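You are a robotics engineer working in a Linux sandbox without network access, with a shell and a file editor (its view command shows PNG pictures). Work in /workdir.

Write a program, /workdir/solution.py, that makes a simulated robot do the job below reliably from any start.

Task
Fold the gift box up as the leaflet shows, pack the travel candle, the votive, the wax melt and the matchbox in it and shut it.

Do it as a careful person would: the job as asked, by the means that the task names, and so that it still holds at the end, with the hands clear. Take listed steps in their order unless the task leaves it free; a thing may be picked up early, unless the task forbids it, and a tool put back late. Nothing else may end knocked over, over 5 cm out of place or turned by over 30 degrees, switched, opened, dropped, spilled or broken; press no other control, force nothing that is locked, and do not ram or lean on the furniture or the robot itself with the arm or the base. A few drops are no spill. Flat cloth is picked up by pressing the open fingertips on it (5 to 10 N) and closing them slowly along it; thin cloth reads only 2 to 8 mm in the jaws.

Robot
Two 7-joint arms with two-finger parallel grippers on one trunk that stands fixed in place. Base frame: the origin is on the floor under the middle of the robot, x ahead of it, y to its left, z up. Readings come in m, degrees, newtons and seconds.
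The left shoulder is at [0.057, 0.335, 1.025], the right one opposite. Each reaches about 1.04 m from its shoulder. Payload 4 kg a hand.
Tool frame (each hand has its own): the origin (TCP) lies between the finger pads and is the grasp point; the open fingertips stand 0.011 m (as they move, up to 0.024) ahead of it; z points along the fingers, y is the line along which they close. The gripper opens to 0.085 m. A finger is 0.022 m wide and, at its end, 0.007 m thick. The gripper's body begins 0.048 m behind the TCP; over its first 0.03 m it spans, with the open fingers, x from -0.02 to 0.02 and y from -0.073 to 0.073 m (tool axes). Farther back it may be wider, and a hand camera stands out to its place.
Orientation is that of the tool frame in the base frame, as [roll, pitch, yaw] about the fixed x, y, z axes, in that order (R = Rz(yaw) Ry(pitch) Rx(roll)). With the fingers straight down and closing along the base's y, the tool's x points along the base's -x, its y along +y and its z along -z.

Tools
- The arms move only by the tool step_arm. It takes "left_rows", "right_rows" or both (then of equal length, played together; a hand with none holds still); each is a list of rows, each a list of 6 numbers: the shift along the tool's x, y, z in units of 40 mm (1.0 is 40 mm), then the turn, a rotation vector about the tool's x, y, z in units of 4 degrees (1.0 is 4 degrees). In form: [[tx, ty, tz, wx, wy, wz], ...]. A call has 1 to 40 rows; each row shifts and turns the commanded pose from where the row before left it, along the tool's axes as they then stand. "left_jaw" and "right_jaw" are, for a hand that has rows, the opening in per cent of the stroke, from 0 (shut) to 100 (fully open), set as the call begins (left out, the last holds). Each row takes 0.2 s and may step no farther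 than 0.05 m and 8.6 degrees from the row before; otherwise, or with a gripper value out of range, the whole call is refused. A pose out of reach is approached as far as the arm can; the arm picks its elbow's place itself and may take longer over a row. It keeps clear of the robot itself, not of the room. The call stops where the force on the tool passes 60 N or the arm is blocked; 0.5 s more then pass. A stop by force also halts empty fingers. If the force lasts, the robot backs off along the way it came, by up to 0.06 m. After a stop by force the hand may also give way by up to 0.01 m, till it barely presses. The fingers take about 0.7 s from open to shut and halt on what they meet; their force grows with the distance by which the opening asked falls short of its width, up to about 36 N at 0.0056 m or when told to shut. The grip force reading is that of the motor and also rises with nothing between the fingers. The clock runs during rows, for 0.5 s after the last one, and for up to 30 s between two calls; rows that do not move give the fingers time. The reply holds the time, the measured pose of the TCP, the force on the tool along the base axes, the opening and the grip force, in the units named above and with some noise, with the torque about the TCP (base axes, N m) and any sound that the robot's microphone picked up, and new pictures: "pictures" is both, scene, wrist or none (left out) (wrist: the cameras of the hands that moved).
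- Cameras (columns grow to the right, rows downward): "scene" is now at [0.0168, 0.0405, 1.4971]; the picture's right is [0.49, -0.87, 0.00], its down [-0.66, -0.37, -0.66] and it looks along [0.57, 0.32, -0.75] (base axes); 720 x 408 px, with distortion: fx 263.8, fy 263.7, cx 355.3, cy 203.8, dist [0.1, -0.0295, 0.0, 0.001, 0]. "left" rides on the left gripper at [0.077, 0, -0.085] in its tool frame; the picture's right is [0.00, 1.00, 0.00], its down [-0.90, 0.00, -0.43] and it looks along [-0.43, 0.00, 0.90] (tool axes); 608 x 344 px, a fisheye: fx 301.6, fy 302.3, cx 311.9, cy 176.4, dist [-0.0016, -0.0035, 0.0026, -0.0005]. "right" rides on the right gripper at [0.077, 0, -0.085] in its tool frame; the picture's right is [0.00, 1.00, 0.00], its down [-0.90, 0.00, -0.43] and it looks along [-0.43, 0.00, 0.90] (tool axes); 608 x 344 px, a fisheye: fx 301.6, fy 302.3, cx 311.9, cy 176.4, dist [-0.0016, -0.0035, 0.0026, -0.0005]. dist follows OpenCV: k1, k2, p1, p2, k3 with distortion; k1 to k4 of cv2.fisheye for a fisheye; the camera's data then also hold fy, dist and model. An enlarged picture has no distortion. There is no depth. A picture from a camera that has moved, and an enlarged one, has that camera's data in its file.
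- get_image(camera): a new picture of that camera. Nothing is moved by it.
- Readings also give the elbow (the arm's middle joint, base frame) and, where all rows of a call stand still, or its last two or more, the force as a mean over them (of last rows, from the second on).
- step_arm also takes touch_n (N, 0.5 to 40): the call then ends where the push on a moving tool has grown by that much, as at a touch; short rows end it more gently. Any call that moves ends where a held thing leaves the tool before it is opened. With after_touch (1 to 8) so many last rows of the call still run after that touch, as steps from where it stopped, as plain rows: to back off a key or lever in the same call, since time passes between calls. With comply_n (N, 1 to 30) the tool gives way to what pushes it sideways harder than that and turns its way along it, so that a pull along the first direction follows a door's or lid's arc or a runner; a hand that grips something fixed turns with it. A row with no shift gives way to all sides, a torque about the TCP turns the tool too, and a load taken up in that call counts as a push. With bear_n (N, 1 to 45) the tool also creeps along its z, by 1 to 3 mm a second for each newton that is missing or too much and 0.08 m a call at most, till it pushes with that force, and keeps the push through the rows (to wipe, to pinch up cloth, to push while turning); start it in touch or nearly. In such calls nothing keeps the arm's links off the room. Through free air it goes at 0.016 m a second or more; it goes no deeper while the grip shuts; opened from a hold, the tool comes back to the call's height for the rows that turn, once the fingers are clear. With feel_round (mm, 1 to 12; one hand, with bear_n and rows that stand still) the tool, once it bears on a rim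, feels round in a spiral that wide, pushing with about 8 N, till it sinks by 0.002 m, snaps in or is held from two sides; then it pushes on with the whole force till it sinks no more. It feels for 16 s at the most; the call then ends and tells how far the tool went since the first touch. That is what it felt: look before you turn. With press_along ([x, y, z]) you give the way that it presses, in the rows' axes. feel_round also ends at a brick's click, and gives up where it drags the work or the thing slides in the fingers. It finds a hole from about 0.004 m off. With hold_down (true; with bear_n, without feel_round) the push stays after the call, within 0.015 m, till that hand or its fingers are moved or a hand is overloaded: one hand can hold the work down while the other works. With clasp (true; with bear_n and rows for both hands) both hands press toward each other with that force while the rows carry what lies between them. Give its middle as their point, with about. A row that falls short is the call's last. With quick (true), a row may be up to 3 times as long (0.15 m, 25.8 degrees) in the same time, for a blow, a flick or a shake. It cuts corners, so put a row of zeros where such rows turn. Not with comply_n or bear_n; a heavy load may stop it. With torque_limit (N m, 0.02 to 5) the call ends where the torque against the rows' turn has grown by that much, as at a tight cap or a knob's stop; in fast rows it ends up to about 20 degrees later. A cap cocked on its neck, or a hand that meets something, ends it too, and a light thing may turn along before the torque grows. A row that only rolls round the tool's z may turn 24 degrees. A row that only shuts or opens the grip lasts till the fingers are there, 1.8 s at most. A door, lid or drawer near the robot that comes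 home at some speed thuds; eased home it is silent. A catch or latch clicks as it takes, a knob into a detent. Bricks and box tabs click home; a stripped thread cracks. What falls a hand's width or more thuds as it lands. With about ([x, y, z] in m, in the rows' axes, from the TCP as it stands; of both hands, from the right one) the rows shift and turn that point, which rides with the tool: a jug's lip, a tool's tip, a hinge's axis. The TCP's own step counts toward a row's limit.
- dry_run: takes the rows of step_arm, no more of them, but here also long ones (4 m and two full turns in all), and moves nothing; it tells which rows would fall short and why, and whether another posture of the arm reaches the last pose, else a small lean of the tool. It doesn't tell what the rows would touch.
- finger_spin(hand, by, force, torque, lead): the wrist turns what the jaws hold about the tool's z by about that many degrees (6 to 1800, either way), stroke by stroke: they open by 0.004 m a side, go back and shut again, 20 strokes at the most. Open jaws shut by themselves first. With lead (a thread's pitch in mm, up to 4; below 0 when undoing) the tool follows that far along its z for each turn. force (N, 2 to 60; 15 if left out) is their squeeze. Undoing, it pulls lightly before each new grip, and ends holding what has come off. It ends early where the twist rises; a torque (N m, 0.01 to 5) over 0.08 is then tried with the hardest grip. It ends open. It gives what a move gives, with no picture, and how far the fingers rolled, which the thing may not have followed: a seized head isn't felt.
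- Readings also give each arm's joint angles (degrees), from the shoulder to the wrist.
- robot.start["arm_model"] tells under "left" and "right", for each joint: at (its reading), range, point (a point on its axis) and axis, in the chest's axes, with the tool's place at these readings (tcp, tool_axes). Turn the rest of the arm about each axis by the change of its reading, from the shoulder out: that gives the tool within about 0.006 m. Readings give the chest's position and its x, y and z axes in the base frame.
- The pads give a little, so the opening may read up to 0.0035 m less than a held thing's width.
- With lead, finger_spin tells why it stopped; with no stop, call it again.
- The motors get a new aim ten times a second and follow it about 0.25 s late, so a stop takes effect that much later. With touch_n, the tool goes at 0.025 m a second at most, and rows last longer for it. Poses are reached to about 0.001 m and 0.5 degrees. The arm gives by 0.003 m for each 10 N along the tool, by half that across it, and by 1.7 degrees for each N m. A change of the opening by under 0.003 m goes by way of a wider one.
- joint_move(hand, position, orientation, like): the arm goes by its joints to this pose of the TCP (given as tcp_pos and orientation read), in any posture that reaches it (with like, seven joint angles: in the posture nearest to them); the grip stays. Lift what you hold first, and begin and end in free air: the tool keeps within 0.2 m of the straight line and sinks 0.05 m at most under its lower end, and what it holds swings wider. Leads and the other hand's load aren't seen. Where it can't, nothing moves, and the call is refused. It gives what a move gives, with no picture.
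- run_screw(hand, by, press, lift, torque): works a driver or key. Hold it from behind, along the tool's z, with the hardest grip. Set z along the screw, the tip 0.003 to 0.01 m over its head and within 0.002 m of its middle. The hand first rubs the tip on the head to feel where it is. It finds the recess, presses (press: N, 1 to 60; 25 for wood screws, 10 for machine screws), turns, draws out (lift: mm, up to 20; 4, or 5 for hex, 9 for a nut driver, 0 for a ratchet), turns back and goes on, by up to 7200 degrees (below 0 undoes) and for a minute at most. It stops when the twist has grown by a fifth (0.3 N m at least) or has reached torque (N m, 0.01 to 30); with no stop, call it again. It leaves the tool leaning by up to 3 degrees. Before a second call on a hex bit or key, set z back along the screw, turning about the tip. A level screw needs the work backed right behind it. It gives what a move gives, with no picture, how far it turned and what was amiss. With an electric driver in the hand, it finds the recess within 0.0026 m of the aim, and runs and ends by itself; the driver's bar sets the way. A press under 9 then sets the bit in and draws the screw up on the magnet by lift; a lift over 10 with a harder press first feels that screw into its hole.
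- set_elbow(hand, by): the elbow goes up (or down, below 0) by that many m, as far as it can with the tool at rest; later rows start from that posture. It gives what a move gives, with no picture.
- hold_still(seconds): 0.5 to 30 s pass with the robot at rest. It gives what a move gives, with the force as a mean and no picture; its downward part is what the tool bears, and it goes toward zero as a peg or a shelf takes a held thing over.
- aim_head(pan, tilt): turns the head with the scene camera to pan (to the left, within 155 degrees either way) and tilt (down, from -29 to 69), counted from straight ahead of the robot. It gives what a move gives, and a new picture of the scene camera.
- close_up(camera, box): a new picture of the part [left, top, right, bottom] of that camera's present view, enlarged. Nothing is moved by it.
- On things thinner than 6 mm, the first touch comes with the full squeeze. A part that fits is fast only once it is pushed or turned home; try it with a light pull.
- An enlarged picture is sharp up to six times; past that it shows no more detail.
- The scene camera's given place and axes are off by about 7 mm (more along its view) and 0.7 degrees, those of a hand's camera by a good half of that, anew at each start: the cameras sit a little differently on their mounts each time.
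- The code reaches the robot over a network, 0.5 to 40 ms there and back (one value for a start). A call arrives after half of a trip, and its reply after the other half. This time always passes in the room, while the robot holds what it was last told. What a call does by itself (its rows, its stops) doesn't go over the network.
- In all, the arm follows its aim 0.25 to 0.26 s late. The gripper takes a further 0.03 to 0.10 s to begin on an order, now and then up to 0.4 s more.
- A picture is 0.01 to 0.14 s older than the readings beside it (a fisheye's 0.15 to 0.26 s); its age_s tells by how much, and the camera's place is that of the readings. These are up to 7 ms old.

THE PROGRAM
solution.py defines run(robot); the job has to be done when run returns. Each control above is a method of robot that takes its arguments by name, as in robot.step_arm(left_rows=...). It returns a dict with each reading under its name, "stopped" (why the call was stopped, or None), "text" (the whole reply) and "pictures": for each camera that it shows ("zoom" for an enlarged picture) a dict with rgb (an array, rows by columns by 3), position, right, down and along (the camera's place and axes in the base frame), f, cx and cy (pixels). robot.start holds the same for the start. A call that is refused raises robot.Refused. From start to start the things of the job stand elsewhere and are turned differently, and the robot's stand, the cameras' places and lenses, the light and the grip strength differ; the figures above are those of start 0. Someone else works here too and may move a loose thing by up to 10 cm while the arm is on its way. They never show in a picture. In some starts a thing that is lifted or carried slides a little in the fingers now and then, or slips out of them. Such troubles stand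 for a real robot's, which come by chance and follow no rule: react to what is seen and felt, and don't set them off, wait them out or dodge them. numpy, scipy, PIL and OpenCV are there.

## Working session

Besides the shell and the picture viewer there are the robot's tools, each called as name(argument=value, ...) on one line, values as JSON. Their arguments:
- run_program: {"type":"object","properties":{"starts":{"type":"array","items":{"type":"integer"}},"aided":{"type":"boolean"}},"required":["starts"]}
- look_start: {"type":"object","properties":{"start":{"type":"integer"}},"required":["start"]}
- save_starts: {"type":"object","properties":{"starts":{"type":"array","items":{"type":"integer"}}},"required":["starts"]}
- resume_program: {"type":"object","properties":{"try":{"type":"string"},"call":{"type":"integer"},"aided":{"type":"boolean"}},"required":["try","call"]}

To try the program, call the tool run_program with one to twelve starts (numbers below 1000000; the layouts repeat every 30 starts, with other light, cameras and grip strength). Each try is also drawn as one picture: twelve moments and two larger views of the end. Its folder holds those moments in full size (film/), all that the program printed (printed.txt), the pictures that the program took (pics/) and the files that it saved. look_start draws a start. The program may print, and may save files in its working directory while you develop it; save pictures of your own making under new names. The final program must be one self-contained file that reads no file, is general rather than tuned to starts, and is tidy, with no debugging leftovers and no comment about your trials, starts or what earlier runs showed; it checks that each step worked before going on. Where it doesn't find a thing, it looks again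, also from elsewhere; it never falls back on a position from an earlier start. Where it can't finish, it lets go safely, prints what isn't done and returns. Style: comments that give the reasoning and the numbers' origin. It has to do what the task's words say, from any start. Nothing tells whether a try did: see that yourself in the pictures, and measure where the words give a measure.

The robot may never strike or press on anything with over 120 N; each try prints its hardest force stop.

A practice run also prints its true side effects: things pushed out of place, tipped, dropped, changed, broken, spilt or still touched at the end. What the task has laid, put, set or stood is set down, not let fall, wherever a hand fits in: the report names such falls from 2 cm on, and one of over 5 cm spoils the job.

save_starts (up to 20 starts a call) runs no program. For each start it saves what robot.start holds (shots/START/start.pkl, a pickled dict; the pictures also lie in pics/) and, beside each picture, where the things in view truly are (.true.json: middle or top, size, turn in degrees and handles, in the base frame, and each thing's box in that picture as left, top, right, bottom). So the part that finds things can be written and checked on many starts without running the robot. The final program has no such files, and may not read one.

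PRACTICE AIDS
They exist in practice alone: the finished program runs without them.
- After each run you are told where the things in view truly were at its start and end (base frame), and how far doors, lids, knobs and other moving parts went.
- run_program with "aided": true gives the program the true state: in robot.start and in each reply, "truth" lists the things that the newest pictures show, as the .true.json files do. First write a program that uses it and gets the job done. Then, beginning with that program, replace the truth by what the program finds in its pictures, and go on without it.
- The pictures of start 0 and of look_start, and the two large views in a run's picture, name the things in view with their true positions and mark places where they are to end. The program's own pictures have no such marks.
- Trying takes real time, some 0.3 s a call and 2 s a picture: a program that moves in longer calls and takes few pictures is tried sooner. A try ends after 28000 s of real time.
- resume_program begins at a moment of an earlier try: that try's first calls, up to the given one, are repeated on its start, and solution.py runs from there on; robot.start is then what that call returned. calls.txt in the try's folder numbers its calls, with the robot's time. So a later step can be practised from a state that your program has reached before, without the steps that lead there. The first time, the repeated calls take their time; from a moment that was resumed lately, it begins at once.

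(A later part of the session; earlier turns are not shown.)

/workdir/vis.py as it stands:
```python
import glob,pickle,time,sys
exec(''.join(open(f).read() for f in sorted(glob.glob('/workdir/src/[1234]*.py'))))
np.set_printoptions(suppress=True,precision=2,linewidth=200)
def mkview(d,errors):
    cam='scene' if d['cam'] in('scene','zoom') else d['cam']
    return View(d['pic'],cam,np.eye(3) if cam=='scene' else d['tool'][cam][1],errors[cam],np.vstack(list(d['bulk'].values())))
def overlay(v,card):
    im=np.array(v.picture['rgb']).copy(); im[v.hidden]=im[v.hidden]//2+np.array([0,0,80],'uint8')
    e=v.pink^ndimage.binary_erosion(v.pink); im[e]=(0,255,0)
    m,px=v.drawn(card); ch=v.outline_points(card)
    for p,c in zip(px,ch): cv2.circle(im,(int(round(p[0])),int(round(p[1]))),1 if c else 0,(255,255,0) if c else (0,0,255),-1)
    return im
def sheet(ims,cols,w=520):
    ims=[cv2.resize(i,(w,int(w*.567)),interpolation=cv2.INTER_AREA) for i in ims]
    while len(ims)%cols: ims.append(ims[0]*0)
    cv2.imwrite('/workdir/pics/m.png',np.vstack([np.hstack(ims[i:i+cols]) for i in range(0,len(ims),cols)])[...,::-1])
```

```bash
cd /workdir; cat src/50_motion.py
```

```text
# ---------------------------------------------------------------------------------------------
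# Moving the arms
# ---------------------------------------------------------------------------------------------

STROKE = 85.0
ROW_SHIFT, ROW_TURN, ROWS_PER_CALL = 40.0, 4.0, 40  # step_arm's units and its longest call
# A row may go 50 mm and 8.6 degrees; a leaning hand's rows come out up to a sixth over their stances'.
FAST_STEP, FAST_TURN = 42.0, 7.2
AMPLE, HOPELESS = 16.0, -100.0  # margins beyond which more, or less, makes no difference


class Arms:
    """Sends ways of stances to the robot and keeps track of the poses that it aims at."""

    def __init__(self, robot):
        self.robot = robot
        self.reading = robot.start
        self.offset = {hand: np.zeros(3) for hand in HANDS}  # what each arm's readings are off by
        self.opening = {hand: min(self.width(hand), STROKE) for hand in HANDS}
        self.aim = {hand: self.measured(hand) for hand in HANDS}

    def measured(self, hand):
        axes = Rotation.from_euler("xyz", self.reading[f"{hand}_orientation"], degrees=True).as_matrix()
        return vec(*self.reading[f"{hand}_tcp_pos"]) * 1000 + self.offset[hand], axes

    def width(self, hand):
        return self.reading[f"{hand}_gripper_width"] * 1000

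    def force(self, hand):
        return vec(*self.reading.get(f"{hand}_mean force", self.reading[f"{hand}_wrist_force"]))

    def elbow(self, hand):
        return vec(*self.reading[f"{hand}_elbow"]) * 1000

    def tip(self, hand):
        tcp, axes = self.measured(hand)
        return tcp + axes[:, 2] * tip_length(self.width(hand))

    def spheres(self, hand):
        tcp, axes = self.measured(hand)
        return arm_spheres(hand, tcp[None], axes[None], self.width(hand), self.elbow(hand)[None])[0]

    def stance(self, hand, opening=None):
        pose = stance_of(*self.aim[hand], self.opening[hand] if opening is None else opening)
        return unwound(hand, pose, self.reading[f"{hand}_joint angles"][6])

    def resync(self, *hands):
        """Aim where the hands are. In free air this drops the offset that a push has left behind."""
        for hand in hands:
            self.aim[hand] = self.measured(hand)

    def move(self, ways, openings=None, step=30.0, wait=0, **options):
        """Play a list of stances for each hand given; True if a touch ended it early."""
        self.opening.update(openings or {})
        tracks = {}
        for hand, way in ways.items():
            way = np.vstack([self.stance(hand), way])
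            way[1:, 5] += wrap(way[1, 5] - way[0, 5]) - (way[1, 5] - way[0, 5])
            tracks[hand] = np.vstack([way[:1], subdivided(way, step_counts(way, step, FAST_TURN))])
        count = max(map(len, tracks.values())) + wait
        poses = {hand: tool_pose(track[np.minimum(np.arange(count), len(track) - 1)], self.opening[hand])
                 for hand, track in tracks.items()}
        for first in range(0, count - 1, ROWS_PER_CALL):
            part = slice(first, first + ROWS_PER_CALL + 1)
            arguments = {f"{hand}_jaw": 100 * width / STROKE for hand, width in (openings or {}).items()}
            for hand, (tcp, axes) in poses.items():
                back = axes[part][:-1].transpose(0, 2, 1)
                shifts = (back @ np.diff(tcp[part], axis=0)[:, :, None])[:, :, 0]
                turns = Rotation.from_matrix(back @ axes[part][1:]).as_rotvec(degrees=True)
                arguments[f"{hand}_rows"] = np.hstack([shifts / ROW_SHIFT, turns / ROW_TURN]).round(6).tolist()
            self.reading = self.robot.step_arm(**arguments, **options)
            stopped = self.reading["stopped"]
            if stopped or "out of reach" in self.reading["text"]:
                self.resync(*ways)
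                if stopped and "touch_n" in options and "changed" in stopped:
                    return True
                raise Failed(stopped or "a pose was out of reach")
            for hand, (tcp, axes) in poses.items():
                # A bearing tool creeps by itself, so only its reading tells where it is.
                place = self.measured(hand)[0] if "bear_n" in options else tcp[part][-1]
                self.aim[hand] = (place, axes[part][-1])
        return False

    def go(self, hand, way, opening=None, **options):
        return self.move({hand: way}, None if opening is None else {hand: opening}, **options)

    def shift(self, hand, by, opening=None, **options):
        return self.go(hand, moved(self.stance(hand, opening), by), opening, **options)

    def grip(self, hand, opening, wait=3):
        self.shift(hand, 0 * UP, opening, wait=wait)

    def touch(self, hand, by, force=3):
        """Go slowly until something is felt; False if nothing was."""
        return self.shift(hand, by, step=2, touch_n=force)

    def bear(self, hand, direction, force, by=0 * UP, **options):
        """Push that hard in a direction of the base frame."""
        along = (direction @ self.aim[hand][1]).tolist()
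        self.shift(hand, by, bear_n=force, press_along=along, **options)

    def lift(self, hand, by=55):
        self.shift(hand, UP * by, step=20)
        self.resync(hand)

    def level_elbow(self, hand):
        """Bring the elbow back up if it has swung away from where the plans expect it."""
        tcp, axes = self.measured(hand)
        expected = joint_angles(hand, tcp[None], axes[None])[1][0]
        if np.linalg.norm(expected - self.elbow(hand)) > 90:
            self.reading = self.robot.set_elbow(hand=hand, by=0.3)
            self.resync(hand)


class Planner:
    """Finds postures and ways that keep the arms off each other and off what is on the table."""

    def __init__(self, arms, table, points):
        self.arms, self.table = arms, table
        self.points = points
        self.tree = cKDTree(points)

    def including(self, *points):
        return Planner(self.arms, self.table, np.vstack([self.points, *points]))

    def room_gap(self, spheres):
        bulk = spheres[..., FINGER_SPHERES:, :]
        return np.minimum(point_gap(spheres, self.tree), (bulk[..., 2] - bulk[..., 3]).min(-1) - self.table)

    def is_clear(self, hand, way, opening, others, load=None):
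        """Whether a way is in reach and keeps 12 mm from everything, or as much as its ends do."""
        poses = sampled(way)
        spare, spheres, _ = postures(hand, poses, opening)
        if spare.min() < min(-5, spare[0] - 3, spare[-1] - 3):
            return False
        gaps = [self.room_gap(spheres), sphere_gap(spheres, others) - 8]
        if load is not None:
            carried = poses[:, None, :3] + load
            gaps.append(self.tree.query(carried, distance_upper_bound=60)[0].min(1) + 6)
        from_ends = np.linalg.norm(poses[:, None, :3] - poses[[0, -1], :3], axis=2)
        for gap in gaps:
            gap = np.minimum(gap, 12)
            if (gap < np.minimum((gap[[0, -1]] + 0.15 * from_ends).min(1), 12) - 2).any():
                return False
        return True

    def route(self, hand, start, goal, opening, others, load=None):
        """The shortest clear way of a few: straight, over a height, or round by seeded detours."""
        def at_height(pose, height):
            return np.r_[pose[:2], max(pose[2], self.table + height), pose[3:]]

        ways = [[start, goal]]
        heights = (100, 170, 250) if load is None else (0, 100, 170)
        random = np.random.default_rng(0)
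        for height in heights:
            a, b = at_height(start, height), at_height(goal, height)
            ways.append([start, a, b, goal])
            for _ in range(25):
                aside = np.r_[random.normal(0, 90, 2), 0]
                shares = np.sort(random.uniform(-0.3, 1.3, 2)).clip(0, 1)
                ways.append([start, a] + [moved(a + t * (b - a), aside) for t in shares] + [b, goal])
        climb = 1 if load is None else 10  # a load stays low, so that it can't fall far
        ways.sort(key=lambda way: len(sampled(way)) + climb * max(pose[2] for pose in way) / 100)
        for way in ways:
            if self.is_clear(hand, way, opening, others, load):
                return np.array(way)
        return None

    def parking_stance(self, hand):
        """An upright stance on the arm's own side, well above the work."""
        side = MIRROR[hand][1]
        poses = np.array([stance((x, y * side, self.table + z), 0)
                          for z in (220, 320) for x, y in ((400, 470), (340, 600), (200, 700))])
        return poses[np.argmax(self.room_gap(postures(hand, poses)[1]) > 40)]

    def legs(self, order, openings, load):
        """The ways for moves made one after the other, or None if one of them isn't clear."""
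        here = {hand: self.arms.stance(hand, openings[hand]) for hand in HANDS}
        bulk = {hand: self.arms.spheres(hand) for hand in HANDS}
        legs = []
        for hand, goal in order:
            goal = unwound(hand, goal)
            there = postures(hand, goal, openings[hand])[1][0]
            if sphere_gap(there, bulk[other(hand)]) < -5:
                return None
            way = self.route(hand, here[hand], goal, openings[hand], bulk[other(hand)], load.get(hand))
            if way is None:
                return None
            legs.append((hand, way))
            here[hand], bulk[hand] = goal, there
        return legs

    def can_overlap(self, legs, openings):
        """Whether two arms' ways stay apart when they are played together, row for row."""
        tracks = [sampled(way, FAST_STEP, FAST_TURN) for _, way in legs]
        rows = np.arange(max(map(len, tracks)))
        a, b = (postures(hand, track[np.minimum(rows, len(track) - 1)], openings[hand])[1]
                for (hand, _), track in zip(legs, tracks))
        gaps = np.array([sphere_gap(one, two) for one, two in zip(a, b)])
        return gaps.min() >= min(25, gaps[0] - 1, gaps[-1] - 1)

    def travel(self, goals, openings=None, load=None, stay=()):
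        """Take hands through free air to stances. An arm that is in the way steps aside first."""
        self.arms.resync(*goals)
        widths = {**self.arms.opening, **(openings or {})}
        orders = [list(order) for order in itertools.permutations(goals.items())]
        parks = [(hand, self.parking_stance(hand)) for hand in HANDS if hand not in stay]
        orders += [list(first) + order for count in (1, 2) for first in itertools.permutations(parks, count)
                   for order in orders if first[-1][0] != order[0][0]]
        legs = next(filter(None, (self.legs(order, widths, load or {}) for order in orders)), None)
        if legs is None:
            raise Failed("found no free way for the arms")
        together = len(legs) == 2 and self.can_overlap(legs, widths)
        for group in [legs] if together else [[leg] for leg in legs]:
            ways = {hand: sampled(way, FAST_STEP, FAST_TURN)[1:] for hand, way in group}
            jaws = {hand: width for hand, width in (openings or {}).items() if hand in ways}
            self.arms.move(ways, jaws, step=FAST_STEP + 3, wait=1)
            self.arms.resync(*ways)
            for hand in ways:
                self.arms.level_elbow(hand)

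    def sweep(self, hand, way, opening=0.0):
        """The margin of a worker's way, and the spheres that it sweeps.

        A margin counts mm of clearance or half degrees at a joint, whichever are fewer.
        """
        spare, spheres, joints = postures(hand, sampled(way, 35, 25), opening)
        if spare.min() < -20 or np.abs(np.diff(joints[:, 6])).max(initial=0) > 180:
            return HOPELESS, spheres
        return min(2 * spare.min(), self.room_gap(spheres).min(), AMPLE), spheres

    def best_stance(self, hand, poses, busy, opening=0.0):
        """The margin and the best of some stances beside the spheres of the other arm."""
        spare, spheres, _ = postures(hand, poses, opening)
        # Of equally free stances: the most upright, which slips least, and the nearest.
        change = wrap(poses[:, 3:] - self.arms.stance(hand)[3:])
        effort = 0.08 * np.linalg.norm(poses[:, 3:5], axis=1) + 0.01 * np.linalg.norm(change, axis=1)
        margins = np.minimum(2 * spare, AMPLE)
        order = np.argsort(effort - margins)
        best, best_score = order[0], -np.inf
        for part in np.array_split(order, len(order) // 40 + 1):
            if margins[part[0]] - effort[part[0]] <= best_score:
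                break
            gaps = np.minimum(self.room_gap(spheres[part]), sphere_gap(spheres[part], busy) - 5)
            margins[part] = np.minimum(margins[part], gaps)
            pick = part[np.argmax(margins[part] - effort[part])]
            if margins[pick] - effort[pick] > best_score:
                best, best_score = pick, margins[pick] - effort[pick]
        return margins[best], poses[best]
```

```bash
cd /workdir; cat src/60_folds.py src/70_sight.py
```

```text
# ---------------------------------------------------------------------------------------------
# The folds as ways of the fingertips
# ---------------------------------------------------------------------------------------------
# A crease springs back by about half of its deepest bend, so a panel that is to stand upright is
# first laid right over. Shut fingers are 22 mm wide on their flat sides, and 14 mm thick at the
# bevelled end. The flat side lifts a cut edge by friction; the bevel would press it down.

HALF_WIDTH, HALF_THICK = 11.0, 7.0
HOVER = 70.0  # the fingertips' height between steps, well over the 38 mm walls


def profile(points, camera, x=0.0, tilt=0.0):
    """Stances from (y, z) points in one upright plane; the hand leans toward +y."""
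    return stances([(x, y, z) for y, z in points], camera, tilt, 90)


def pressing_stances(spots, tilts, leans=range(0, 360, 20), cameras=range(0, 360, 30)):
    """Stances in which the lowest corner or edge of the shut fingertips is on one of the spots."""
    poses = np.array([stance(*choice) for choice in itertools.product(spots, cameras, tilts, leans)])
    axes = tool_pose(poses, 0)[1]
    poses[:, :3] += (axes[:, :, :2] * (np.tanh(6 * axes[:, 2:, :2]) * (HALF_WIDTH, HALF_THICK))).sum(2)
    return poses


def clear_of_card(poses, states, names):
    """Those stances whose hand stays off the named panels in all of these states."""
    points = np.vstack([Card(dict(state, x=0, y=0, z=0, yaw=0)).points(names) for state in states])
    tcp, axes = tool_pose(poses, 0)
    model = hand_spheres(0)
    centres = tcp[:, None] + model[:, :3] @ axes.transpose(0, 2, 1)
    gaps = cKDTree(points[points[:, 2] > 8]).query(centres)[0] - model[:, 3]
    return poses[(gaps.min(1) > 4) & ((centres[:, :, 2] - model[:, 3])[:, FINGER_SPHERES:].min(1) > 20)]


SIDES_UP = {f"{side} side": 90 for side in SIDE_NAME.values()}
EARS_IN = {name: 90 for name in PANELS if name.endswith("ear")}
TRAY = {**SIDES_UP, **EARS_IN, "front": 90, "top": 87, "inner": 92}
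LID_READY = {**TRAY, "flap": 88, "left wing": 88, "right wing": 88}
LID_PANELS = ("back", "lid", "flap", "left wing", "right wing")


class Fold:
    """A step for two hands, in the box's frame.

    ways are the worker's whole ways, by the azimuth of its camera. holds are the stances from which
    the other hand can hold the card down. presses are that hand's second stances, if it needs any.
    """

    opening = 0.0
    force = 28.0  # the holder's push; with the table's friction it outweighs the worker's 18 N
    presses = None

    def frame(self, card):
        return card.frame()

    def plan(self, planner, frame):
        """The margin, the worker, its camera's azimuth and the holder's stance that suit best."""
        best = (HOPELESS, None, None, None)
        sweeps = [(*planner.sweep(hand, stances_placed(frame, way), self.opening), hand, camera)
                  for hand in HANDS for camera, way in self.ways.items()]
        for margin, busy, hand, camera in sorted(sweeps, key=lambda sweep: -sweep[0]):
            if margin > best[0]:
                beside, hold = planner.best_stance(other(hand), stances_placed(frame, self.holds), busy)
                margin = min(margin, beside)
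            if margin > best[0] and self.presses is not None:
                margin = min(margin, planner.best_stance(other(hand), stances_placed(frame, self.presses), busy[-1])[0])
            if margin > best[0]:
                best = (margin, hand, camera, hold)
        return best


class Crease(Fold):
    """Lift a panel by its edge, get under it and lay it right over."""

    def __init__(self, name, length, push, spots, state):
        self.name, self.length, self.push = name, length, push
        _, hinge, axis, outline = PANELS[name]
        self.outward = np.cross(UP, axis)
        middle = hinge + axis * ((outline.mean(0) - hinge) @ axis)
        self.edge = vec(*middle[:2], 0, azimuth(self.outward) - 90)
        # The finger's inner corner runs round the hinge on the panel's outer face, at 0.7 of its length.
        self.radius = 0.7 * length
        self.back_off = [(length + 4, 18), (length + 0.7 * push + 4, 6)]
        self.under = [(length + 2, 3), (length - 4, 5), (0.55 * length, 0.42 * length), (0.2 * length, 0.58 * length)]
        self.over = [self.on_face(angle, self.radius) for angle in (100, 115, 130, 145, 160, 170)]
        self.away = [self.on_face(angle, self.radius + more) for angle, more in ((150, 4), (120, 12), (100, 22))]
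        self.hover = (length + 5, HOVER)
        points = [self.hover, (length + 20, 0), self.over[2], self.over[-1]]
        self.ways = {self.edge[3] + side: self.stances(points, self.edge[3] + side) for side in (90, -90)}
        states = [{**state, name: angle} for angle in (90, 130, 170)]
        self.holds = clear_of_card(pressing_stances(spots, (20, 28, 36)), states, PANELS)

    def frame(self, card):
        return card.lid_frame() if self.name in LID_PANELS else card.frame()

    def on_face(self, angle, radius):
        return (radius * toward(angle) + THICK / 2 * toward(angle - 90))[:2] + (0, THICK / 2)

    def stances(self, corners, camera):
        """From places of the finger's inner corner, as distances out from the hinge and up."""
        return stances(placed(self.edge, [(0, out + HALF_WIDTH, z) for out, z in corners]), camera)


def side_crease(sx):
    return Crease(f"{SIDE_NAME[sx]} side", SIDE_EDGE - SIDE_HINGE, 14, [(-30 * sx, y, THICK) for y in (-25, 0, 25)], SIDES_UP)


def wing_crease(sx):
    return Crease(f"{SIDE_NAME[sx]} wing", WING_EDGE - WING_HINGE, 18, [(-25 * sx, y, THICK) for y in (140, 170)], LID_READY)


def flap_crease():
    return Crease("flap", FLAP_EDGE - FLAP_HINGE, 18, [(x, 140, THICK) for x in (-25, 0, 25)], TRAY)


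class Ears(Fold):
    """Sweep the two ears of one standing side wall round to lie along its inside."""

    def __init__(self, sx):
        self.sx = sx
        self.names = {sy: f"{SIDE_NAME[sx]} {end} ear" for sy, end in ((-1, "front"), (1, "back"))}
        outline = [(115, 0, HOVER), (115, 58, 8), (74, 97, 7), (38, 60, 10), (38, 0, 10)]
        points = [(sx * x, sy * y, z) for sy in (-1, 1) for x, y, z in outline]
        self.ways = {camera: stances(points, camera) for camera in (-90, 90)}
        holds = pressing_stances([(-32 * sx, 0, THICK)], (20, 28, 36))
        self.holds = clear_of_card(holds, [{**SIDES_UP, **EARS_IN}], PANELS)

    def sweep(self, sy):
        """An arc of 36 mm round the ear's hinge, 7 to 10 mm up so that it clears the flat card."""
        angles = vec(-68, -48, -30, -14, 0, 11, 22, 35, 50, 68, 86, 104, 122, 138)
        radii = np.interp(angles, (-68, -48, 0, 35), (39, 36, 35.5, 37))
        arc = vec(74, EAR_HINGE, 0) + radii[:, None] * toward(90 + angles) + np.outer(np.interp(angles, (22, 68), (7, 10)), UP)
        return arc * (self.sx, sy, 1)


class Front(Fold):
    """Raise the front wall, roll the inner wall over it, pinch the two together and press the tabs home."""

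    opening = 8.0
    # Places of the finger's inner corner. The inner wall is lifted first and then pushed on, which
    # raises the front wall too and ends with the inner wall hanging into the box.
    back_off = [(-133, 32), (-148, 20), (-148, 5)]
    roll = [(-132, 5), (-125, 15), (-114, 31), (-100, 44), (-88, 51), (-73, 56), (-58, 57), (-45, 54),
            (-40, 48), (-38, 42), (-38, 37)]

    def __init__(self):
        points = [(-150, HOVER), (-160, 5), (-100, 50), (-49, 37)]
        # The hand rolls with its flat side and then turns a quarter, to close across the wall.
        self.ways = {(camera, camera + quarter): np.vstack([profile(points, camera), profile([(-47, 37), (-60, 12)], camera + quarter)])
                     for camera in (-90, 90) for quarter in (90, -90)}
        spots = [(x, y, THICK) for x, y in ((-18, 36), (0, 38), (18, 36))]
        self.holds = clear_of_card(pressing_stances(spots, (20, 28, 36)), [TRAY], PANELS)
        self.presses = np.vstack([pressing_stances([(54 * sx, -60, WALL_HEIGHT)], (35, 42), 90 - 90 * sx + vec(-40, -20, 0, 20, 40))
                                  for sx in (-1, 1)])


class Back(Fold):
    """Raise the back wall by the flap. Only a pull bends its crease rather than the lid's."""

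    opening = 20.0
    pull = [(25, 40), (45, 30), (68, 23), (84, 14)]  # angles of the back wall and of the lid
    lay_back = [(65, 12), (45, 11), (20, 10), (0, 0)]

    def __init__(self):
        points = [(FLAP_EDGE + 12, HOVER), (FLAP_EDGE + 12, 0)] + [self.held(*angles) for angles in self.pull]
        self.ways = {camera: profile(points, camera) for camera in (0, 180)}
        states = [{**TRAY, "back": back, "lid": lid} for back, lid in ((10, 60), (45, 35), (70, 28), (88, 18))]
        spots = [(x, y, THICK) for x in (-25, 0, 25) for y in (-12, 8)]
        self.holds = clear_of_card(pressing_stances(spots, (20, 28, 36)), states, PANELS)

    @staticmethod
    def held(back, lid):
        """The fingertips' place while they hold the upright flap 8 mm from its crease."""
        return lid_point(back, lid, FLAP_HINGE - LID_HINGE) + (0, 8)


class Shut(Fold):
    """Push the lid over from behind, while the other hand stands on the front wall as a shoehorn."""

    force = 20.0
    TILT = 40

    def __init__(self):
        points = [(245, HOVER), (245, 12), (215, 12), (170, 90), (100, 125), (25, 100), (15, 40)]
        self.ways = {camera: profile(points, camera, tilt=self.TILT) for camera in (-90,)}
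        self.holds = np.array([stance((x, -64, WALL_HEIGHT), -90, tilt, lean)
                               for x in (-25, 0, 25) for tilt, lean in ((18, -90), (22, -120), (22, -60))])
# ---------------------------------------------------------------------------------------------
# Keeping track of the table, the box and the things
# ---------------------------------------------------------------------------------------------

USUAL_TABLE = 740.0  # only the first guess at its height; pictures and a touch correct it
TALLEST = 320.0  # until the table is mapped, the hands stay this high over it
# Stances that take the arms out of the scene camera's sight, tried in turn.
OUT_OF_SIGHT = [{"left": (360, 600), "right": (150, -730)}, {"left": (150, 730), "right": (360, -600)}]
ANGLE_RANGE = {"base": range(-30, 1, 3), "back": range(0, 100, 6), "lid": range(-6, 100, 6)}


class Scene:
    """What the robot knows of the room, and the looking that keeps it up to date."""

    def __init__(self, robot, arms):
        self.robot, self.arms = robot, arms
        self.errors = {camera: np.zeros(8) for camera in (*HANDS, "scene")}
        self.card = self.ground = self.wide = None
        self.things, self.packed = {}, {}

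    def view(self, camera, picture=None):
        if picture is None:
            picture = self.robot.get_image(camera=camera)["pictures"][camera]
        mount = np.eye(3) if camera == "scene" else self.arms.measured(camera)[1]
        blockers = [self.arms.spheres(hand) for hand in HANDS]
        return View(picture, camera, mount, self.errors[camera], np.vstack(blockers))

    def close_up(self, centre, half):
        """The scene camera's view of that many mm to either side of a point."""
        rows, columns = self.wide.labels.shape
        wide = min(self.wide.picture["f"] * half / np.linalg.norm(centre - self.wide.eye()) * 1.15, columns / 2)
        size = vec(wide, min(0.6 * wide, rows / 2))
        middle = self.wide.project(centre).clip(size, vec(columns, rows) - size)
        box = np.r_[middle - size, middle + size].round().astype(int).tolist()
        return self.view("scene", self.robot.close_up(camera="scene", box=box)["pictures"]["zoom"])

    def planner(self, card=None, without=None):
        """A planner that avoids the fixed things, the loose ones but one, and the card if given."""
        things = [thing.points() for name, thing in {**self.things, **self.packed}.items() if name != without]
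        return Planner(self.arms, self.card["z"], np.vstack([self.ground.points, *things] + [card.points()] * bool(card)))

    def survey(self):
        """Find the blank, the four things and the room that the table leaves."""
        pan, tilt = self.robot.start["head pan, tilt"]
        high = Planner(self.arms, USUAL_TABLE + TALLEST - 100, np.zeros((1, 3)))
        for parks, aside in zip(OUT_OF_SIGHT * 3, (0, 0, 35, -35, 70, -70)):
            high.travel({hand: stance((x, y, USUAL_TABLE + TALLEST), np.sign(y) * 90) for hand, (x, y) in parks.items()})
            if aside:
                self.robot.aim_head(pan=pan + aside, tilt=min(tilt, 50))
            self.wide = self.view("scene")
            self.card = find_blank(self.wide, USUAL_TABLE)
            if self.card is None:
                continue
            self.ground = TableMap(self.wide, self.card)
            self.things = {}
            if self.search_things(THINGS):
                self.ground.complete(self.things.values())
                return
        raise Failed("could not find the blank" if self.card is None else
                     "could not find the " + ", ".join(name for name in THINGS if name not in self.things))

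    def search_things(self, names):
        """Look for things in close-ups all round the box; True if all were found."""
        middle, missing = self.card.points().mean(0) * (1, 1, 0) + UP * self.card["z"], list(names)
        for shift, half in [(0 * UP, 480)] + [(toward(angle) * 300, 330) for angle in range(0, 360, 60)]:
            view = self.close_up(middle + shift, half)
            for name in list(missing):
                thing = find_thing(view, name, self.ground, middle + shift, half + 70, 2.0)
                if thing:
                    self.things[name] = thing
                    missing.remove(name)
            if not missing:
                return True
        return False

    def notice_moved_things(self, view):
        """Someone else may move a thing by up to 100 mm."""
        for name, known in self.things.items():
            thing = find_thing(view, name, self.ground, known.foot, 130, 2.0)
            if thing and np.linalg.norm(thing.foot - known.foot) > 20:
                self.things[name] = thing

    def calibrate(self, hands):
        """Fit the cameras' mounts and the arms' offsets to views of the flat blank from three sides."""
        views = []
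        for hand in hands:
            heading = azimuth(self.card.frame()[:3] - SHOULDER * MIRROR[hand])
            for side, height in ((90, 200), (-90, 170), (0, 130)):
                middle = placed(self.card.frame(), (0, 40, height))
                poses = np.array([stance(middle - toward(heading) * back, heading + side) for back in range(30, 330, 30)])
                planner = self.planner()
                margins = [planner.sweep(hand, [pose])[0] for pose in poses]
                planner.travel({hand: poses[np.argmax(np.minimum(margins, 6))]}, {hand: 0})
                self.arms.grip(hand, 0, wait=2)
                views.append(self.view(hand))
            self.card = self.refound(views[-1:])
            self.feel_height(hand, first=hand == hands[0])
            self.planner().travel({hand: self.planner().parking_stance(hand)})
        views.append(self.close_up(placed(self.card.frame(), (0, 50, 0)), 300))
        self.card = self.refound(views[-1:])
        # A view from before someone moved the blank would spoil the fit.
        views = [view for view in views if np.linalg.norm((self.refound([view]).frame() - self.card.frame())[:2]) < 35]
        self.card, share, _ = fitted(self.card, views, dict(x=20, y=20, yaw=5), self.errors)
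        for hand in hands:
            self.arms.offset[hand][:2] = self.errors[hand][6:]
        self.arms.resync(*hands)
        return share > 0.8 and len(views) == 3 * len(hands) + 1

    def feel_height(self, hand, first):
        """The first hand's touch gives the table's height, the second one's its own offset."""
        arms, planner = self.arms, self.planner()
        spots = [placed(self.card.frame(), (x, y, 30)) for x in (-30, 0, 30) for y in (-30, 20, 150)]
        poses = np.array([stance(spot, arms.stance(hand)[5]) for spot in spots if self.ground.at(self.ground.room, spot) > 15])
        planner.travel({hand: planner.best_stance(hand, poses, arms.spheres(other(hand)))[1]})
        if not arms.touch(hand, -UP * 55):
            raise Failed("felt no table under the blank")
        felt = arms.tip(hand)[2] - THICK
        if first:
            self.card = self.card.changed({"z": felt})
        else:
            arms.offset[hand][2] += self.card["z"] - felt
            arms.resync(hand)
        arms.lift(hand)

    def refound(self, views):
        """The card, which may have been moved by a hand's width."""
        card, share, _ = fitted(self.card, views, dict(x=15, y=15, yaw=5))
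        if share > 0.75:
            return card
        trial = self.card
        for reach, step in ((120, 15), (60, 8), (24, 4)):
            for name, scale in (("x", 1), ("y", 1), ("yaw", 0.4)):
                trial = scanned(trial, views, name, trial[name] + np.arange(-reach, reach + 1, step) * scale, 0)
        trial, trial_share, _ = fitted(trial, views, dict(x=15, y=15, yaw=8))
        return trial if trial_share > share + 0.15 else card

    def look(self, cameras, changed=()):
        """Fit the card to new pictures. The panels named may have turned by any angle."""
        middle = self.card.points().mean(0)
        views = [self.close_up(middle, 330) if camera == "scene" else self.view(camera) for camera in cameras]
        card, share = self.refitted(self.card, views, changed)
        if share < 0.6:
            if "scene" not in cameras:
                views.append(self.close_up(middle, 330))
            card, share = max((card, share), self.refitted(self.refound(views), views, changed), key=lambda fit: fit[1])
        self.card = card
        for view in views:
            if view.camera == "scene":
                self.notice_moved_things(view)
        return share

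    @staticmethod
    def refitted(card, views, changed):
        for name in changed:
            card = scanned(card, views, name, ANGLE_RANGE.get(name, range(0, 125, 8)))
        # Panels that stand free can give by a few degrees; flat ones lie on the table.
        spread = {name: 10 if name in changed else 3 for name in PANELS if name in changed or abs(card[name]) > 2}
        return fitted(card, views, dict(spread, x=6, y=6, yaw=3))[:2]
```

```bash
cd /workdir; cat src/80_handling.py dev.py e4.py; cat L
```

```text
# ---------------------------------------------------------------------------------------------
# Handling the four things
# ---------------------------------------------------------------------------------------------

CARRY = 48.0  # a carried thing's foot clears the walls by 10 mm, and could fall less than 50
GRIP_HEIGHT = 5.0  # the fingertips' height over a gripped thing's foot
# Where each thing goes in the box, in this order. The fingers close across the box, where the walls and the
# neighbours leave each 12.6 mm finger 3 mm to let go. The front 13 mm stay free for the flap.
SLOTS = {"matchbox": (-34, 29.5), "travel candle": (28, 31.5), "wax melt": (29.5, -19), "votive": (-32, -21.5)}


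class Handler:
    """Picks things up and sets them down."""

    def __init__(self, scene):
        self.scene, self.arms = scene, scene.arms

    @staticmethod
    def grasps(thing, tilts):
        """Stances that close on the thing's width. A lean across that brings far things within reach."""
        cameras = np.arange(0, 360, 15) if thing.round else thing.heading + vec(0, 180)
        poses = []
        for camera, tilt, side in itertools.product(cameras, tilts, (0, 180)):
            low = GRIP_HEIGHT + 0.6 * HALF_WIDTH * np.sin(np.radians(tilt))
            past = toward(camera + side) * (low - 0.6 * thing.height) * np.tan(np.radians(tilt))
            poses.append(stance(thing.foot + past + UP * low, camera, tilt, camera + side))
        return np.array(poses)

    def best_grasp(self, thing, hands=HANDS, tilts=(0,)):
        """The margin, hand and stance of the best grasp; of two good ones, that of the nearer arm."""
        planner = self.scene.planner(self.scene.card.changed({"z": self.scene.card["z"] - 8}), without=thing.name)
        nobody = np.zeros((1, 4))
        found = [(*planner.best_stance(hand, self.grasps(thing, tilts), nobody, self.opening(thing)), hand) for hand in hands]
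        margin, pose, hand = max(found, key=lambda f: min(f[0], 8) - np.linalg.norm(f[1][:3] - SHOULDER * MIRROR[f[2]]) / 100)
        return margin, hand, pose

    @staticmethod
    def opening(thing):
        return min(thing.width + 24, STROKE)

    def holds(self, hand, thing):
        return abs(self.arms.width(hand) - thing.width) < 8

    def pick(self, name, hand, tilts=(0,)):
        """Grip a thing and lift it. Returns it as gripped and the grasp, or None if it has to be planned anew."""
        scene, arms = self.scene, self.arms
        for _ in range(3):
            thing = scene.things[name]
            margin, _, grasp = self.best_grasp(thing, [hand], tilts)
            if margin < -4:
                return None
            scene.planner(scene.card).travel({hand: moved(grasp, UP * 60)}, {hand: self.opening(thing)})
            arms.grip(hand, self.opening(thing), wait=1)
            seen = find_thing(scene.view(hand), name, scene.ground, thing.foot, 130, 1.0)
            if seen is None:
                self.find_again(name, hand)
                continue
            scene.things[name] = seen
            if np.linalg.norm(seen.foot - thing.foot) < 15 and (seen.round or abs(wrap(2 * (seen.heading - thing.heading))) < 30):
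                break
        else:
            return None
        grasp = moved(grasp, seen.foot - thing.foot)
        if not seen.round:
            turned = wrap(2 * (seen.heading - thing.heading)) / 2
            grasp = stances_placed(vec(*seen.foot, turned), moved(grasp, -seen.foot))
        arms.go(hand, [moved(grasp, UP * 45), moved(grasp, UP * (seen.height + 2))], step=20)
        if arms.go(hand, grasp, step=4, touch_n=5) and arms.tip(hand)[2] > grasp[2] + 3:
            arms.lift(hand)
            return None
        # Asking for 8 mm less than the width gives the full squeeze.
        arms.move({hand: stance_of(*arms.aim[hand], seen.width - 8)}, {hand: seen.width - 8}, wait=3)
        grasp = arms.stance(hand)
        arms.shift(hand, UP * CARRY, step=12)
        if self.holds(hand, seen):
            del scene.things[name]
            return seen, grasp
        self.find_again(name, hand)
        return None

    def find_again(self, name, hand):
        """Get the hand out of the way and look for a thing all over the table."""
        planner = self.scene.planner(self.scene.card)
        for hands in ([hand], HANDS):
            planner.travel({each: planner.parking_stance(each) for each in hands})
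            if self.scene.search_things([name]):
                return
        raise Failed(f"lost sight of the {name}")

    def carry(self, hand, thing, grasp, foot, turned):
        """Carry the gripped thing to hang over a place, turned by that much; False if it slipped out."""
        goal = stances_placed(vec(*foot, turned), moved(grasp, -thing.foot))
        load = thing.points((0,)) - grasp[:3]
        self.scene.planner(self.scene.card).travel({hand: moved(goal, UP * (CARRY + thing.foot[2] - foot[2]))}, load={hand: load})
        return self.holds(hand, thing)

    def set_down(self, hand, thing, grasp, foot, turned):
        """Lower the thing until it stands, and let go. Returns by how much it came to rest too high."""
        arms = self.arms
        goal = stances_placed(vec(*foot, turned), moved(grasp, -thing.foot))
        arms.go(hand, np.r_[goal[:2], arms.stance(hand)[2], goal[3:]])
        arms.go(hand, moved(goal, -UP * 6), step=4, touch_n=3)
        high = arms.stance(hand)[2] - goal[2]
        if high > 12 and self.holds(hand, thing):
            arms.lift(hand, CARRY - high)
            return high
        arms.move({hand: stance_of(*arms.aim[hand], thing.width + 5)}, {hand: thing.width + 5}, wait=3)
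        arms.lift(hand, HOVER)
        return 0.0

    def set_aside(self, name, keep_clear):
        """Move a thing to a bare place, away from some points."""
        scene = self.scene
        for _ in range(4):
            thing = scene.things[name]
            _, hand, grasp = self.best_grasp(thing, tilts=(0, 15, 30, 42))
            if self.bare_place(thing, hand, grasp, keep_clear) is None:
                hand = other(hand)
            held = self.pick(name, hand, (0, 15, 30, 42))
            if held is None:
                continue
            thing, grasp = held
            foot = self.bare_place(thing, hand, grasp, keep_clear)
            if foot is not None and not self.carry(hand, thing, grasp, foot, 0):
                self.find_again(name, hand)
                continue
            place = thing.foot if foot is None else foot
            self.set_down(hand, thing, grasp, place, 0)
            scene.things[name] = Thing(name, place, thing.heading)
            if foot is not None:
                return
        raise Failed(f"could not move the {name} aside")

    def bare_place(self, thing, hand, grasp, keep_clear):
        """The nearest place for a thing with room for the fingers, in easy reach; None if there is none."""
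        places = bare_places(self.scene, keep_clear, [t.foot for t in self.scene.things.values() if t.name != thing.name])
        cost = np.linalg.norm(places - thing.foot, axis=1) + np.linalg.norm(places - keep_clear.mean(0), axis=1)
        planner = self.scene.planner(self.scene.card.changed({"z": self.scene.card["z"] - 8}), without=thing.name)
        for place in places[np.argsort(cost)][:150]:
            upright = stance(place + UP * GRIP_HEIGHT, grasp[5])
            if all(planner.sweep(hand, [pose], self.opening(thing))[0] > 4 for pose in (moved(grasp, place - thing.foot), upright)):
                return place
        return None

    def pack(self, name):
        scene = self.scene
        for _ in range(5):
            thing = scene.things[name]
            margin, hand, _ = self.best_grasp(thing)
            if margin < 0:
                self.set_aside(name, scene.card.points())
                continue
            held = self.pick(name, hand)
            if held is None:
                continue
            thing, grasp = held
            for _ in range(3):
                frame = scene.card.frame()
                foot = placed(frame, (*SLOTS[name], THICK))
                poses = np.array([stance(foot + UP * GRIP_HEIGHT, frame[3] + side) for side in (90, -90)])
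                camera = max(poses, key=lambda pose: min(postures(hand, pose)[0][0], 15) - abs(wrap(pose[5] - grasp[5])) / 90)[5]
                if not self.carry(hand, thing, grasp, foot, camera - grasp[5]):
                    break
                self.arms.grip(hand, self.arms.opening[hand], wait=1)
                scene.look([hand, "scene"])
                now = scene.card.frame()
                if np.linalg.norm(now[:2] - frame[:2]) > 15:
                    continue
                foot = placed(now, (*SLOTS[name], THICK))
                if not self.holds(hand, thing):
                    break
                if not self.set_down(hand, thing, grasp, foot, camera + now[3] - frame[3] - grasp[5]):
                    scene.packed[name] = Thing(name, foot, now[3] + 90)
                    return
            else:
                raise Failed(f"the {name} does not go into the box")
            self.find_again(name, hand)
        raise Failed(f"could not pack the {name}")


def bare_places(scene, keep_clear, taken):
    """Places on the table for a thing: 38 mm from its edge, 62 from some points and 90 from other things."""
    ground = scene.ground
    places = ground.grid[::3, ::3][ground.room[::3, ::3] > 38] * (1, 1, 0) + UP * scene.card["z"]
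    places = places[cKDTree(keep_clear[:, :2]).query(places[:, :2])[0] > 62]
    return places[(cdist(places, np.reshape(taken, (-1, 3))) > 90).all(1)]


# ---------------------------------------------------------------------------------------------
# Sliding the box to where both arms can work on it
# ---------------------------------------------------------------------------------------------

FLAT_OUTLINE = np.vstack([along_outline(panel[3], 30) for panel in PANELS.values()])
PIVOT = vec(0, 25, THICK)  # on the base, near the blank's middle
LEAST_MARGIN, GOOD_MARGIN = -3.0, 8.0


def outlines(frames):
    """The flat blank's outline at each of some frames."""
    return FLAT_OUTLINE @ turn_about(UP, frames[:, 3]).transpose(0, 2, 1) + frames[:, None, :3]


class Stager:
    """Chooses the working place and slides the box there under two fingertips."""

    def __init__(self, scene, handler):
        self.scene, self.handler, self.arms = scene, handler, scene.arms
        low = scene.ground.points[scene.ground.points[:, 2] < scene.ground.level + 5]
        self.fixed = cKDTree(low[:, :2])

    def margin(self, frame, folds, needed):
        """The least margin of the folds at a frame; the count stops once it is under the needed one."""
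        least = AMPLE
        for fold in folds:
            least = min(least, fold.plan(self.bare, frame)[0])
            if least < needed:
                folds.insert(0, folds.pop(folds.index(fold)))  # it is likely to rule out the next frame too
                break
        return least

    def candidates(self):
        """Frames with 22 mm of table round the blank for the fingertips, the likeliest first."""
        ground, here = self.scene.ground, self.scene.card.frame()
        frames = np.array([(x, y, here[2], yaw) for x in range(350, 680, 25) for y in range(-450, 451, 25) for yaw in range(0, 360, 15)], float)
        frames = np.vstack([here, frames[ground.at(ground.room, frames) > 90]])
        frames = frames[ground.at(ground.room, outlines(frames)).min(1) >= 22]
        # The arms do best with the blank midway between them, its lid pointing 15 degrees ahead of either side.
        middle = frames[:, :3] + toward(frames[:, 3] + 90) * 50
        askew = np.abs(np.abs(wrap(frames[:, 3] + 90)) - 75)
        cost = np.hypot(middle[:, 0] - 480, 0.7 * middle[:, 1]) + 2 * askew + 0.3 * np.abs(wrap(frames[:, 3] - here[3]))
        cost[(frames == here).all(1)] = 0
        return frames[np.argsort(cost)]

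    def slides(self, goal):
        """Ways of frames from here to the goal that keep the blank off the fixed things."""
        here = self.scene.card.frame()
        start, end = (placed(frame, PIVOT) for frame in (here, goal))
        turned = wrap(goal[3] - here[3])
        random = np.random.default_rng(0)
        for trial in range(40):
            aside = np.r_[random.normal(0, 45, 2), 0] * (trial > 2)
            shares = ((0, 1), (0, 0), (1, 1))[trial] if trial < 3 else np.sort(random.uniform(-0.2, 1.2, 2)).clip(0, 1)
            ends = [start + share * (end - start) + aside for share in shares]
            way = sampled([stance(start, 0), stance(ends[0], 0), stance(ends[1], turned), stance(end, turned)], 15, 5)
            yaws = here[3] + way[:, 5]
            edges = outlines(np.c_[way[:, :3] - turn_about(UP, yaws) @ PIVOT, yaws])
            gaps = self.fixed.query(edges[..., :2], distance_upper_bound=50)[0].min(1)
            gone = np.linalg.norm(way[:, :3] - start, axis=1)
            # The blank may start in touch with something, but must then draw away from it.
            if (gaps >= np.minimum(gaps[0] - 3 + 0.3 * gone, 18)).all() and self.scene.ground.at(self.scene.ground.room, way).min() > 50:
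                yield way, edges.reshape(-1, 3)

    def in_the_way(self, swept, goal):
        """The things to move: those that the blank would meet, and those where the fingers have to work."""
        working = outlines(goal[None])[0]
        return [name for name, thing in self.scene.things.items()
                if np.linalg.norm(swept - thing.foot, axis=1).min() < thing.radius + 16
                or np.linalg.norm(working - thing.foot, axis=1).min() < thing.radius + 30]

    def driver(self, way):
        """The margin, hand and stances that can slide the blank along a way."""
        options = [(hand, way + (0, 0, 0, 0, 0, self.scene.card["yaw"] + side)) for hand in HANDS for side in (0, 90, 180, 270)]
        return max(((self.bare.sweep(hand, poses[np.r_[:len(poses):4, -1]], STROKE)[0], hand, poses) for hand, poses in options),
                   key=lambda option: option[0] + min(postures(option[1], option[2][[0, -1]])[0].min(), 40) / 100)

    def plan(self, folds):
        """The goal, the slide there (None if the box can stay) and the points that it sweeps."""
        self.bare = Planner(self.arms, self.scene.card["z"], self.scene.ground.points)
        here, folds = self.scene.card.frame(), list(folds)[::-1]
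        best, best_score, found = None, -np.inf, 0
        for goal in self.candidates()[:400]:
            margin = self.margin(goal, folds, max(LEAST_MARGIN, min(best_score, GOOD_MARGIN)))
            if margin < LEAST_MARGIN or margin < min(best_score, GOOD_MARGIN):
                continue
            if (goal == here).all():
                if margin >= self.enough:
                    return goal, None, outlines(goal[None])[0]
                continue
            for way, swept in sorted(self.slides(goal), key=lambda slide: len(self.in_the_way(slide[1], goal)) + len(slide[0]) / 100)[:3]:
                reach, hand, poses = self.driver(way)
                moves = self.in_the_way(swept, goal)
                places = bare_places(self.scene, swept, [t.foot for name, t in self.scene.things.items() if name not in moves])
                if reach > 0 and len(places) >= 25 * len(moves):
                    score = min(margin, GOOD_MARGIN + 4) - len(moves)
                    found += 1
                    if score > best_score:
                        best, best_score = (goal, (hand, poses), swept), score
                    break
            if found >= 6 and best_score >= 2 or found >= 15:
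                break
        if best is None:
            raise Failed("found no place where both arms can fold the box")
        return best

    def stage(self, folds):
        scene, arms = self.scene, self.arms
        for attempt in range(5):
            self.enough = 4 if attempt == 0 else LEAST_MARGIN + 2
            goal, slide, swept = self.plan(folds)
            for name in self.in_the_way(swept, goal):
                self.handler.set_aside(name, np.vstack([swept, scene.card.points()]))
            if slide is None:
                return
            hand, poses = slide
            before = scene.card.frame()
            scene.planner(scene.card).travel({hand: moved(poses[0], UP * HOVER), other(hand): self.bare.parking_stance(other(hand))}, {hand: STROKE})
            scene.look([hand, "scene"])
            if np.linalg.norm(scene.card.frame()[:2] - before[:2]) > 20 or self.in_the_way(swept, goal):
                continue
            arms.go(hand, moved(poses[0], UP * 12))
            arms.touch(hand, -UP * 20)
            arms.bear(hand, -UP, 10, wait=3)
            arms.go(hand, poses + (0, 0, arms.stance(hand)[2] - poses[0, 2], 0, 0, 0), step=16, bear_n=10)
            arms.lift(hand, HOVER + 60)
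            scene.card = scene.card.changed({"x": goal[0], "y": goal[1], "yaw": goal[3]})
            scene.look([hand, "scene"])
        raise Failed("could not slide the box to a working place")


import builtins, pickle
np.set_printoptions(suppress=True, precision=1, linewidth=200)
def log(*a):
    with open('log.txt','a') as f: builtins.print(*a,file=f)
TRUE_NAME={'left side':'left side','right side':'right side','front wall':'front','wall top':'top','inner wall':'inner','back wall':'back','lid':'lid','lid flap':'flap','left lid wing':'left wing','right lid wing':'right wing'}
TRUTH={}
def note(r):
    tr=r.get('truth') or []
    if isinstance(tr,dict): tr=tr.get('things',tr)
    fresh={t['name']:t for t in tr}; TRUTH.update(fresh); return fresh
def true_values(T):
    v={TRUE_NAME.get(n[9:],n[9:]):t['now'] for n,t in T.items() if 'now' in t and n.startswith('gift box')}
    b=T.get('gift box')
    if b: v.update(x=b['centre'][0]*1000,y=b['centre'][1]*1000,z=740.,yaw=b['yaw'],base=-b['tilt'])
    return v
def short(v):
    return ' '.join(f"{n if n in('x','y','z','yaw','base','back','lid','flap','front','top','inner') else ''.join(w[0] for w in n.split()).upper()}={a:.0f}" for n,a in v.items())
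def zoom_at(robot,P,c,half):
    d=c/1000-P['position']; z=d@P['along']; u=P['cx']+P['f']*(d@P['right'])/z; v=P['cy']+P['f']*(d@P['down'])/z; k=P['f']*half/1000/z
    return robot.close_up(camera='scene',box=[int(u-k),int(v-k*.6),int(u+k),int(v+k*.6)])

VIEWS=[]
def spy(robot):
    """log truth from every reply"""
    class R:
        def __getattr__(s,n):
            f=getattr(robot,n)
            if not callable(f) or n=='Refused': return f
            def call(**k):
                r=f(**k); s.n+=1; s.fresh=note(r) or s.fresh; s.time=r.get('time',s.time); return r
            return call
    r=R(); r.n=0; r.fresh=note(robot.start); r.time=robot.start['time']; return r
_view=Scene.view
def view(self,camera,picture=None):
    v=_view(self,camera,picture); P=dict(v.picture); P['rgb']=cv2.imencode('.png',np.asarray(P['rgb']))[1]
    VIEWS.append(dict(n=self.robot.n,cam=camera,pic=P,mount=v.mount,error=v.error.copy(),bulk=np.vstack([self.arms.spheres(h) for h in HANDS]),truth=dict(TRUTH),fresh=list(self.robot.fresh),card=self.card and dict(self.card.values)))
    return v
Scene.view=view
def save(): pickle.dump(VIEWS,open('views.pkl','wb'))
def run(robot):
    robot=spy(robot); sc=Scene(robot,Arms(robot))
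    try:
        sc.survey(); log(sc.card.frame(),{n:(t.foot-vec(*TRUTH[n]['centre'])*1000)[:2] for n,t in sc.things.items()},robot.time,len(VIEWS))
    except Failed as e: log('FAILED',e)
    save()
#!/bin/bash
# usage: L [start]  -> log of newest run (of that start)
if [ -n "$1" ]; then d=$(ls -d /workdir/runs/*_start$1 | tail -1); else d=$(ls -dt /workdir/runs/* | head -1); fi
echo $d; grep -v 'STOP.*changed' $d/log.txt; tail -n 8 $d/printed.txt
```

```bash
cd /workdir; ls; ls pics | head -50; cat full.py; cat t8.py
```

```text
L
M
collect.py
colours.py
dev.py
e1.py
e2.py
e3.py
e4.py
full.py
kin.py
lib.py
mont.py
pics
runs
shots
solution.py
src
start0
t1.py
t2.py
t3.py
t4.py
t5.py
t6.py
t7.py
t8.py
top.py
vis.py
m.png
m0.png
m1.png
o.png
def press(b,g,p,R,n=28):
    go(b,g,b.P(V(*p)+UP*10,R))
    go(b,g,b.shift(g,(0,0,-15)),touch_n=3,step=2)
    go(b,g,b.cmd[g],wait=6,bear_n=n,comply_n=1,hold_down=True,press_along=b.along(g,-UP))
def run(robot):
    b=Bot(robot); b.setbox()
    for h,sx in (('right',1),('left',-1)):
        g=other(h); RH=tool(28,90+90*sx,-90 if sx>0 else 0)
        b.move(**{g:b.P((-32*sx,0,70),RH),h:b.P((125*sx,0,80),tool(0,0,-90))},lw=0,rw=0,step=45)
        press(b,g,(-32*sx,0,2),RH)
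        side(b,h,sx)
        for sy in (-1,1):
            ear(b,h,sx,sy)
        nudge(b,h,sx)
        go(b,h,b.P((125*sx,0,80),tool(0,0,-90)))
        lift(b,g); resync(b,g)
        b.zoom((0,0,20),150); b.ang('ears'); b.setbox()
    RH=tool(28,140,-90)
    b.move(left=b.P((-18,38,70),RH),right=b.P((100,-100,90),tool(0,0,-90)))
    press(b,'left',(-18,38,2),RH)
    front(b,'right')
from vis import *
ims=[]
for s in (0,9,20,34):
    D=pickle.load(open(f'runs/039_start{s}/data.pkl','rb')); errors={c:np.zeros(8) for c in('scene','left','right')}
    v=mkview(D[4],errors); row=[]
    for n in THINGS:
        c=vec(*D[4]['truth'][n]['centre'])*1000; g=plane_grid(c,50,0.8)
        pal=np.array([(128,128,128),(255,150,150),(255,255,200),(255,200,0),(200,0,255),(0,80,255),(0,0,0)],'uint8')
        L=v.sample(v.labels,g); row+=[v.sample(np.array(v.picture['rgb']),g),pal[L]]; print(s,n,(L==LABEL[n]).sum()*.64,end='; ')
    print(); ims.append(np.hstack(row))
cv2.imwrite('pics/m.png',np.vstack(ims)[...,::-1])
```

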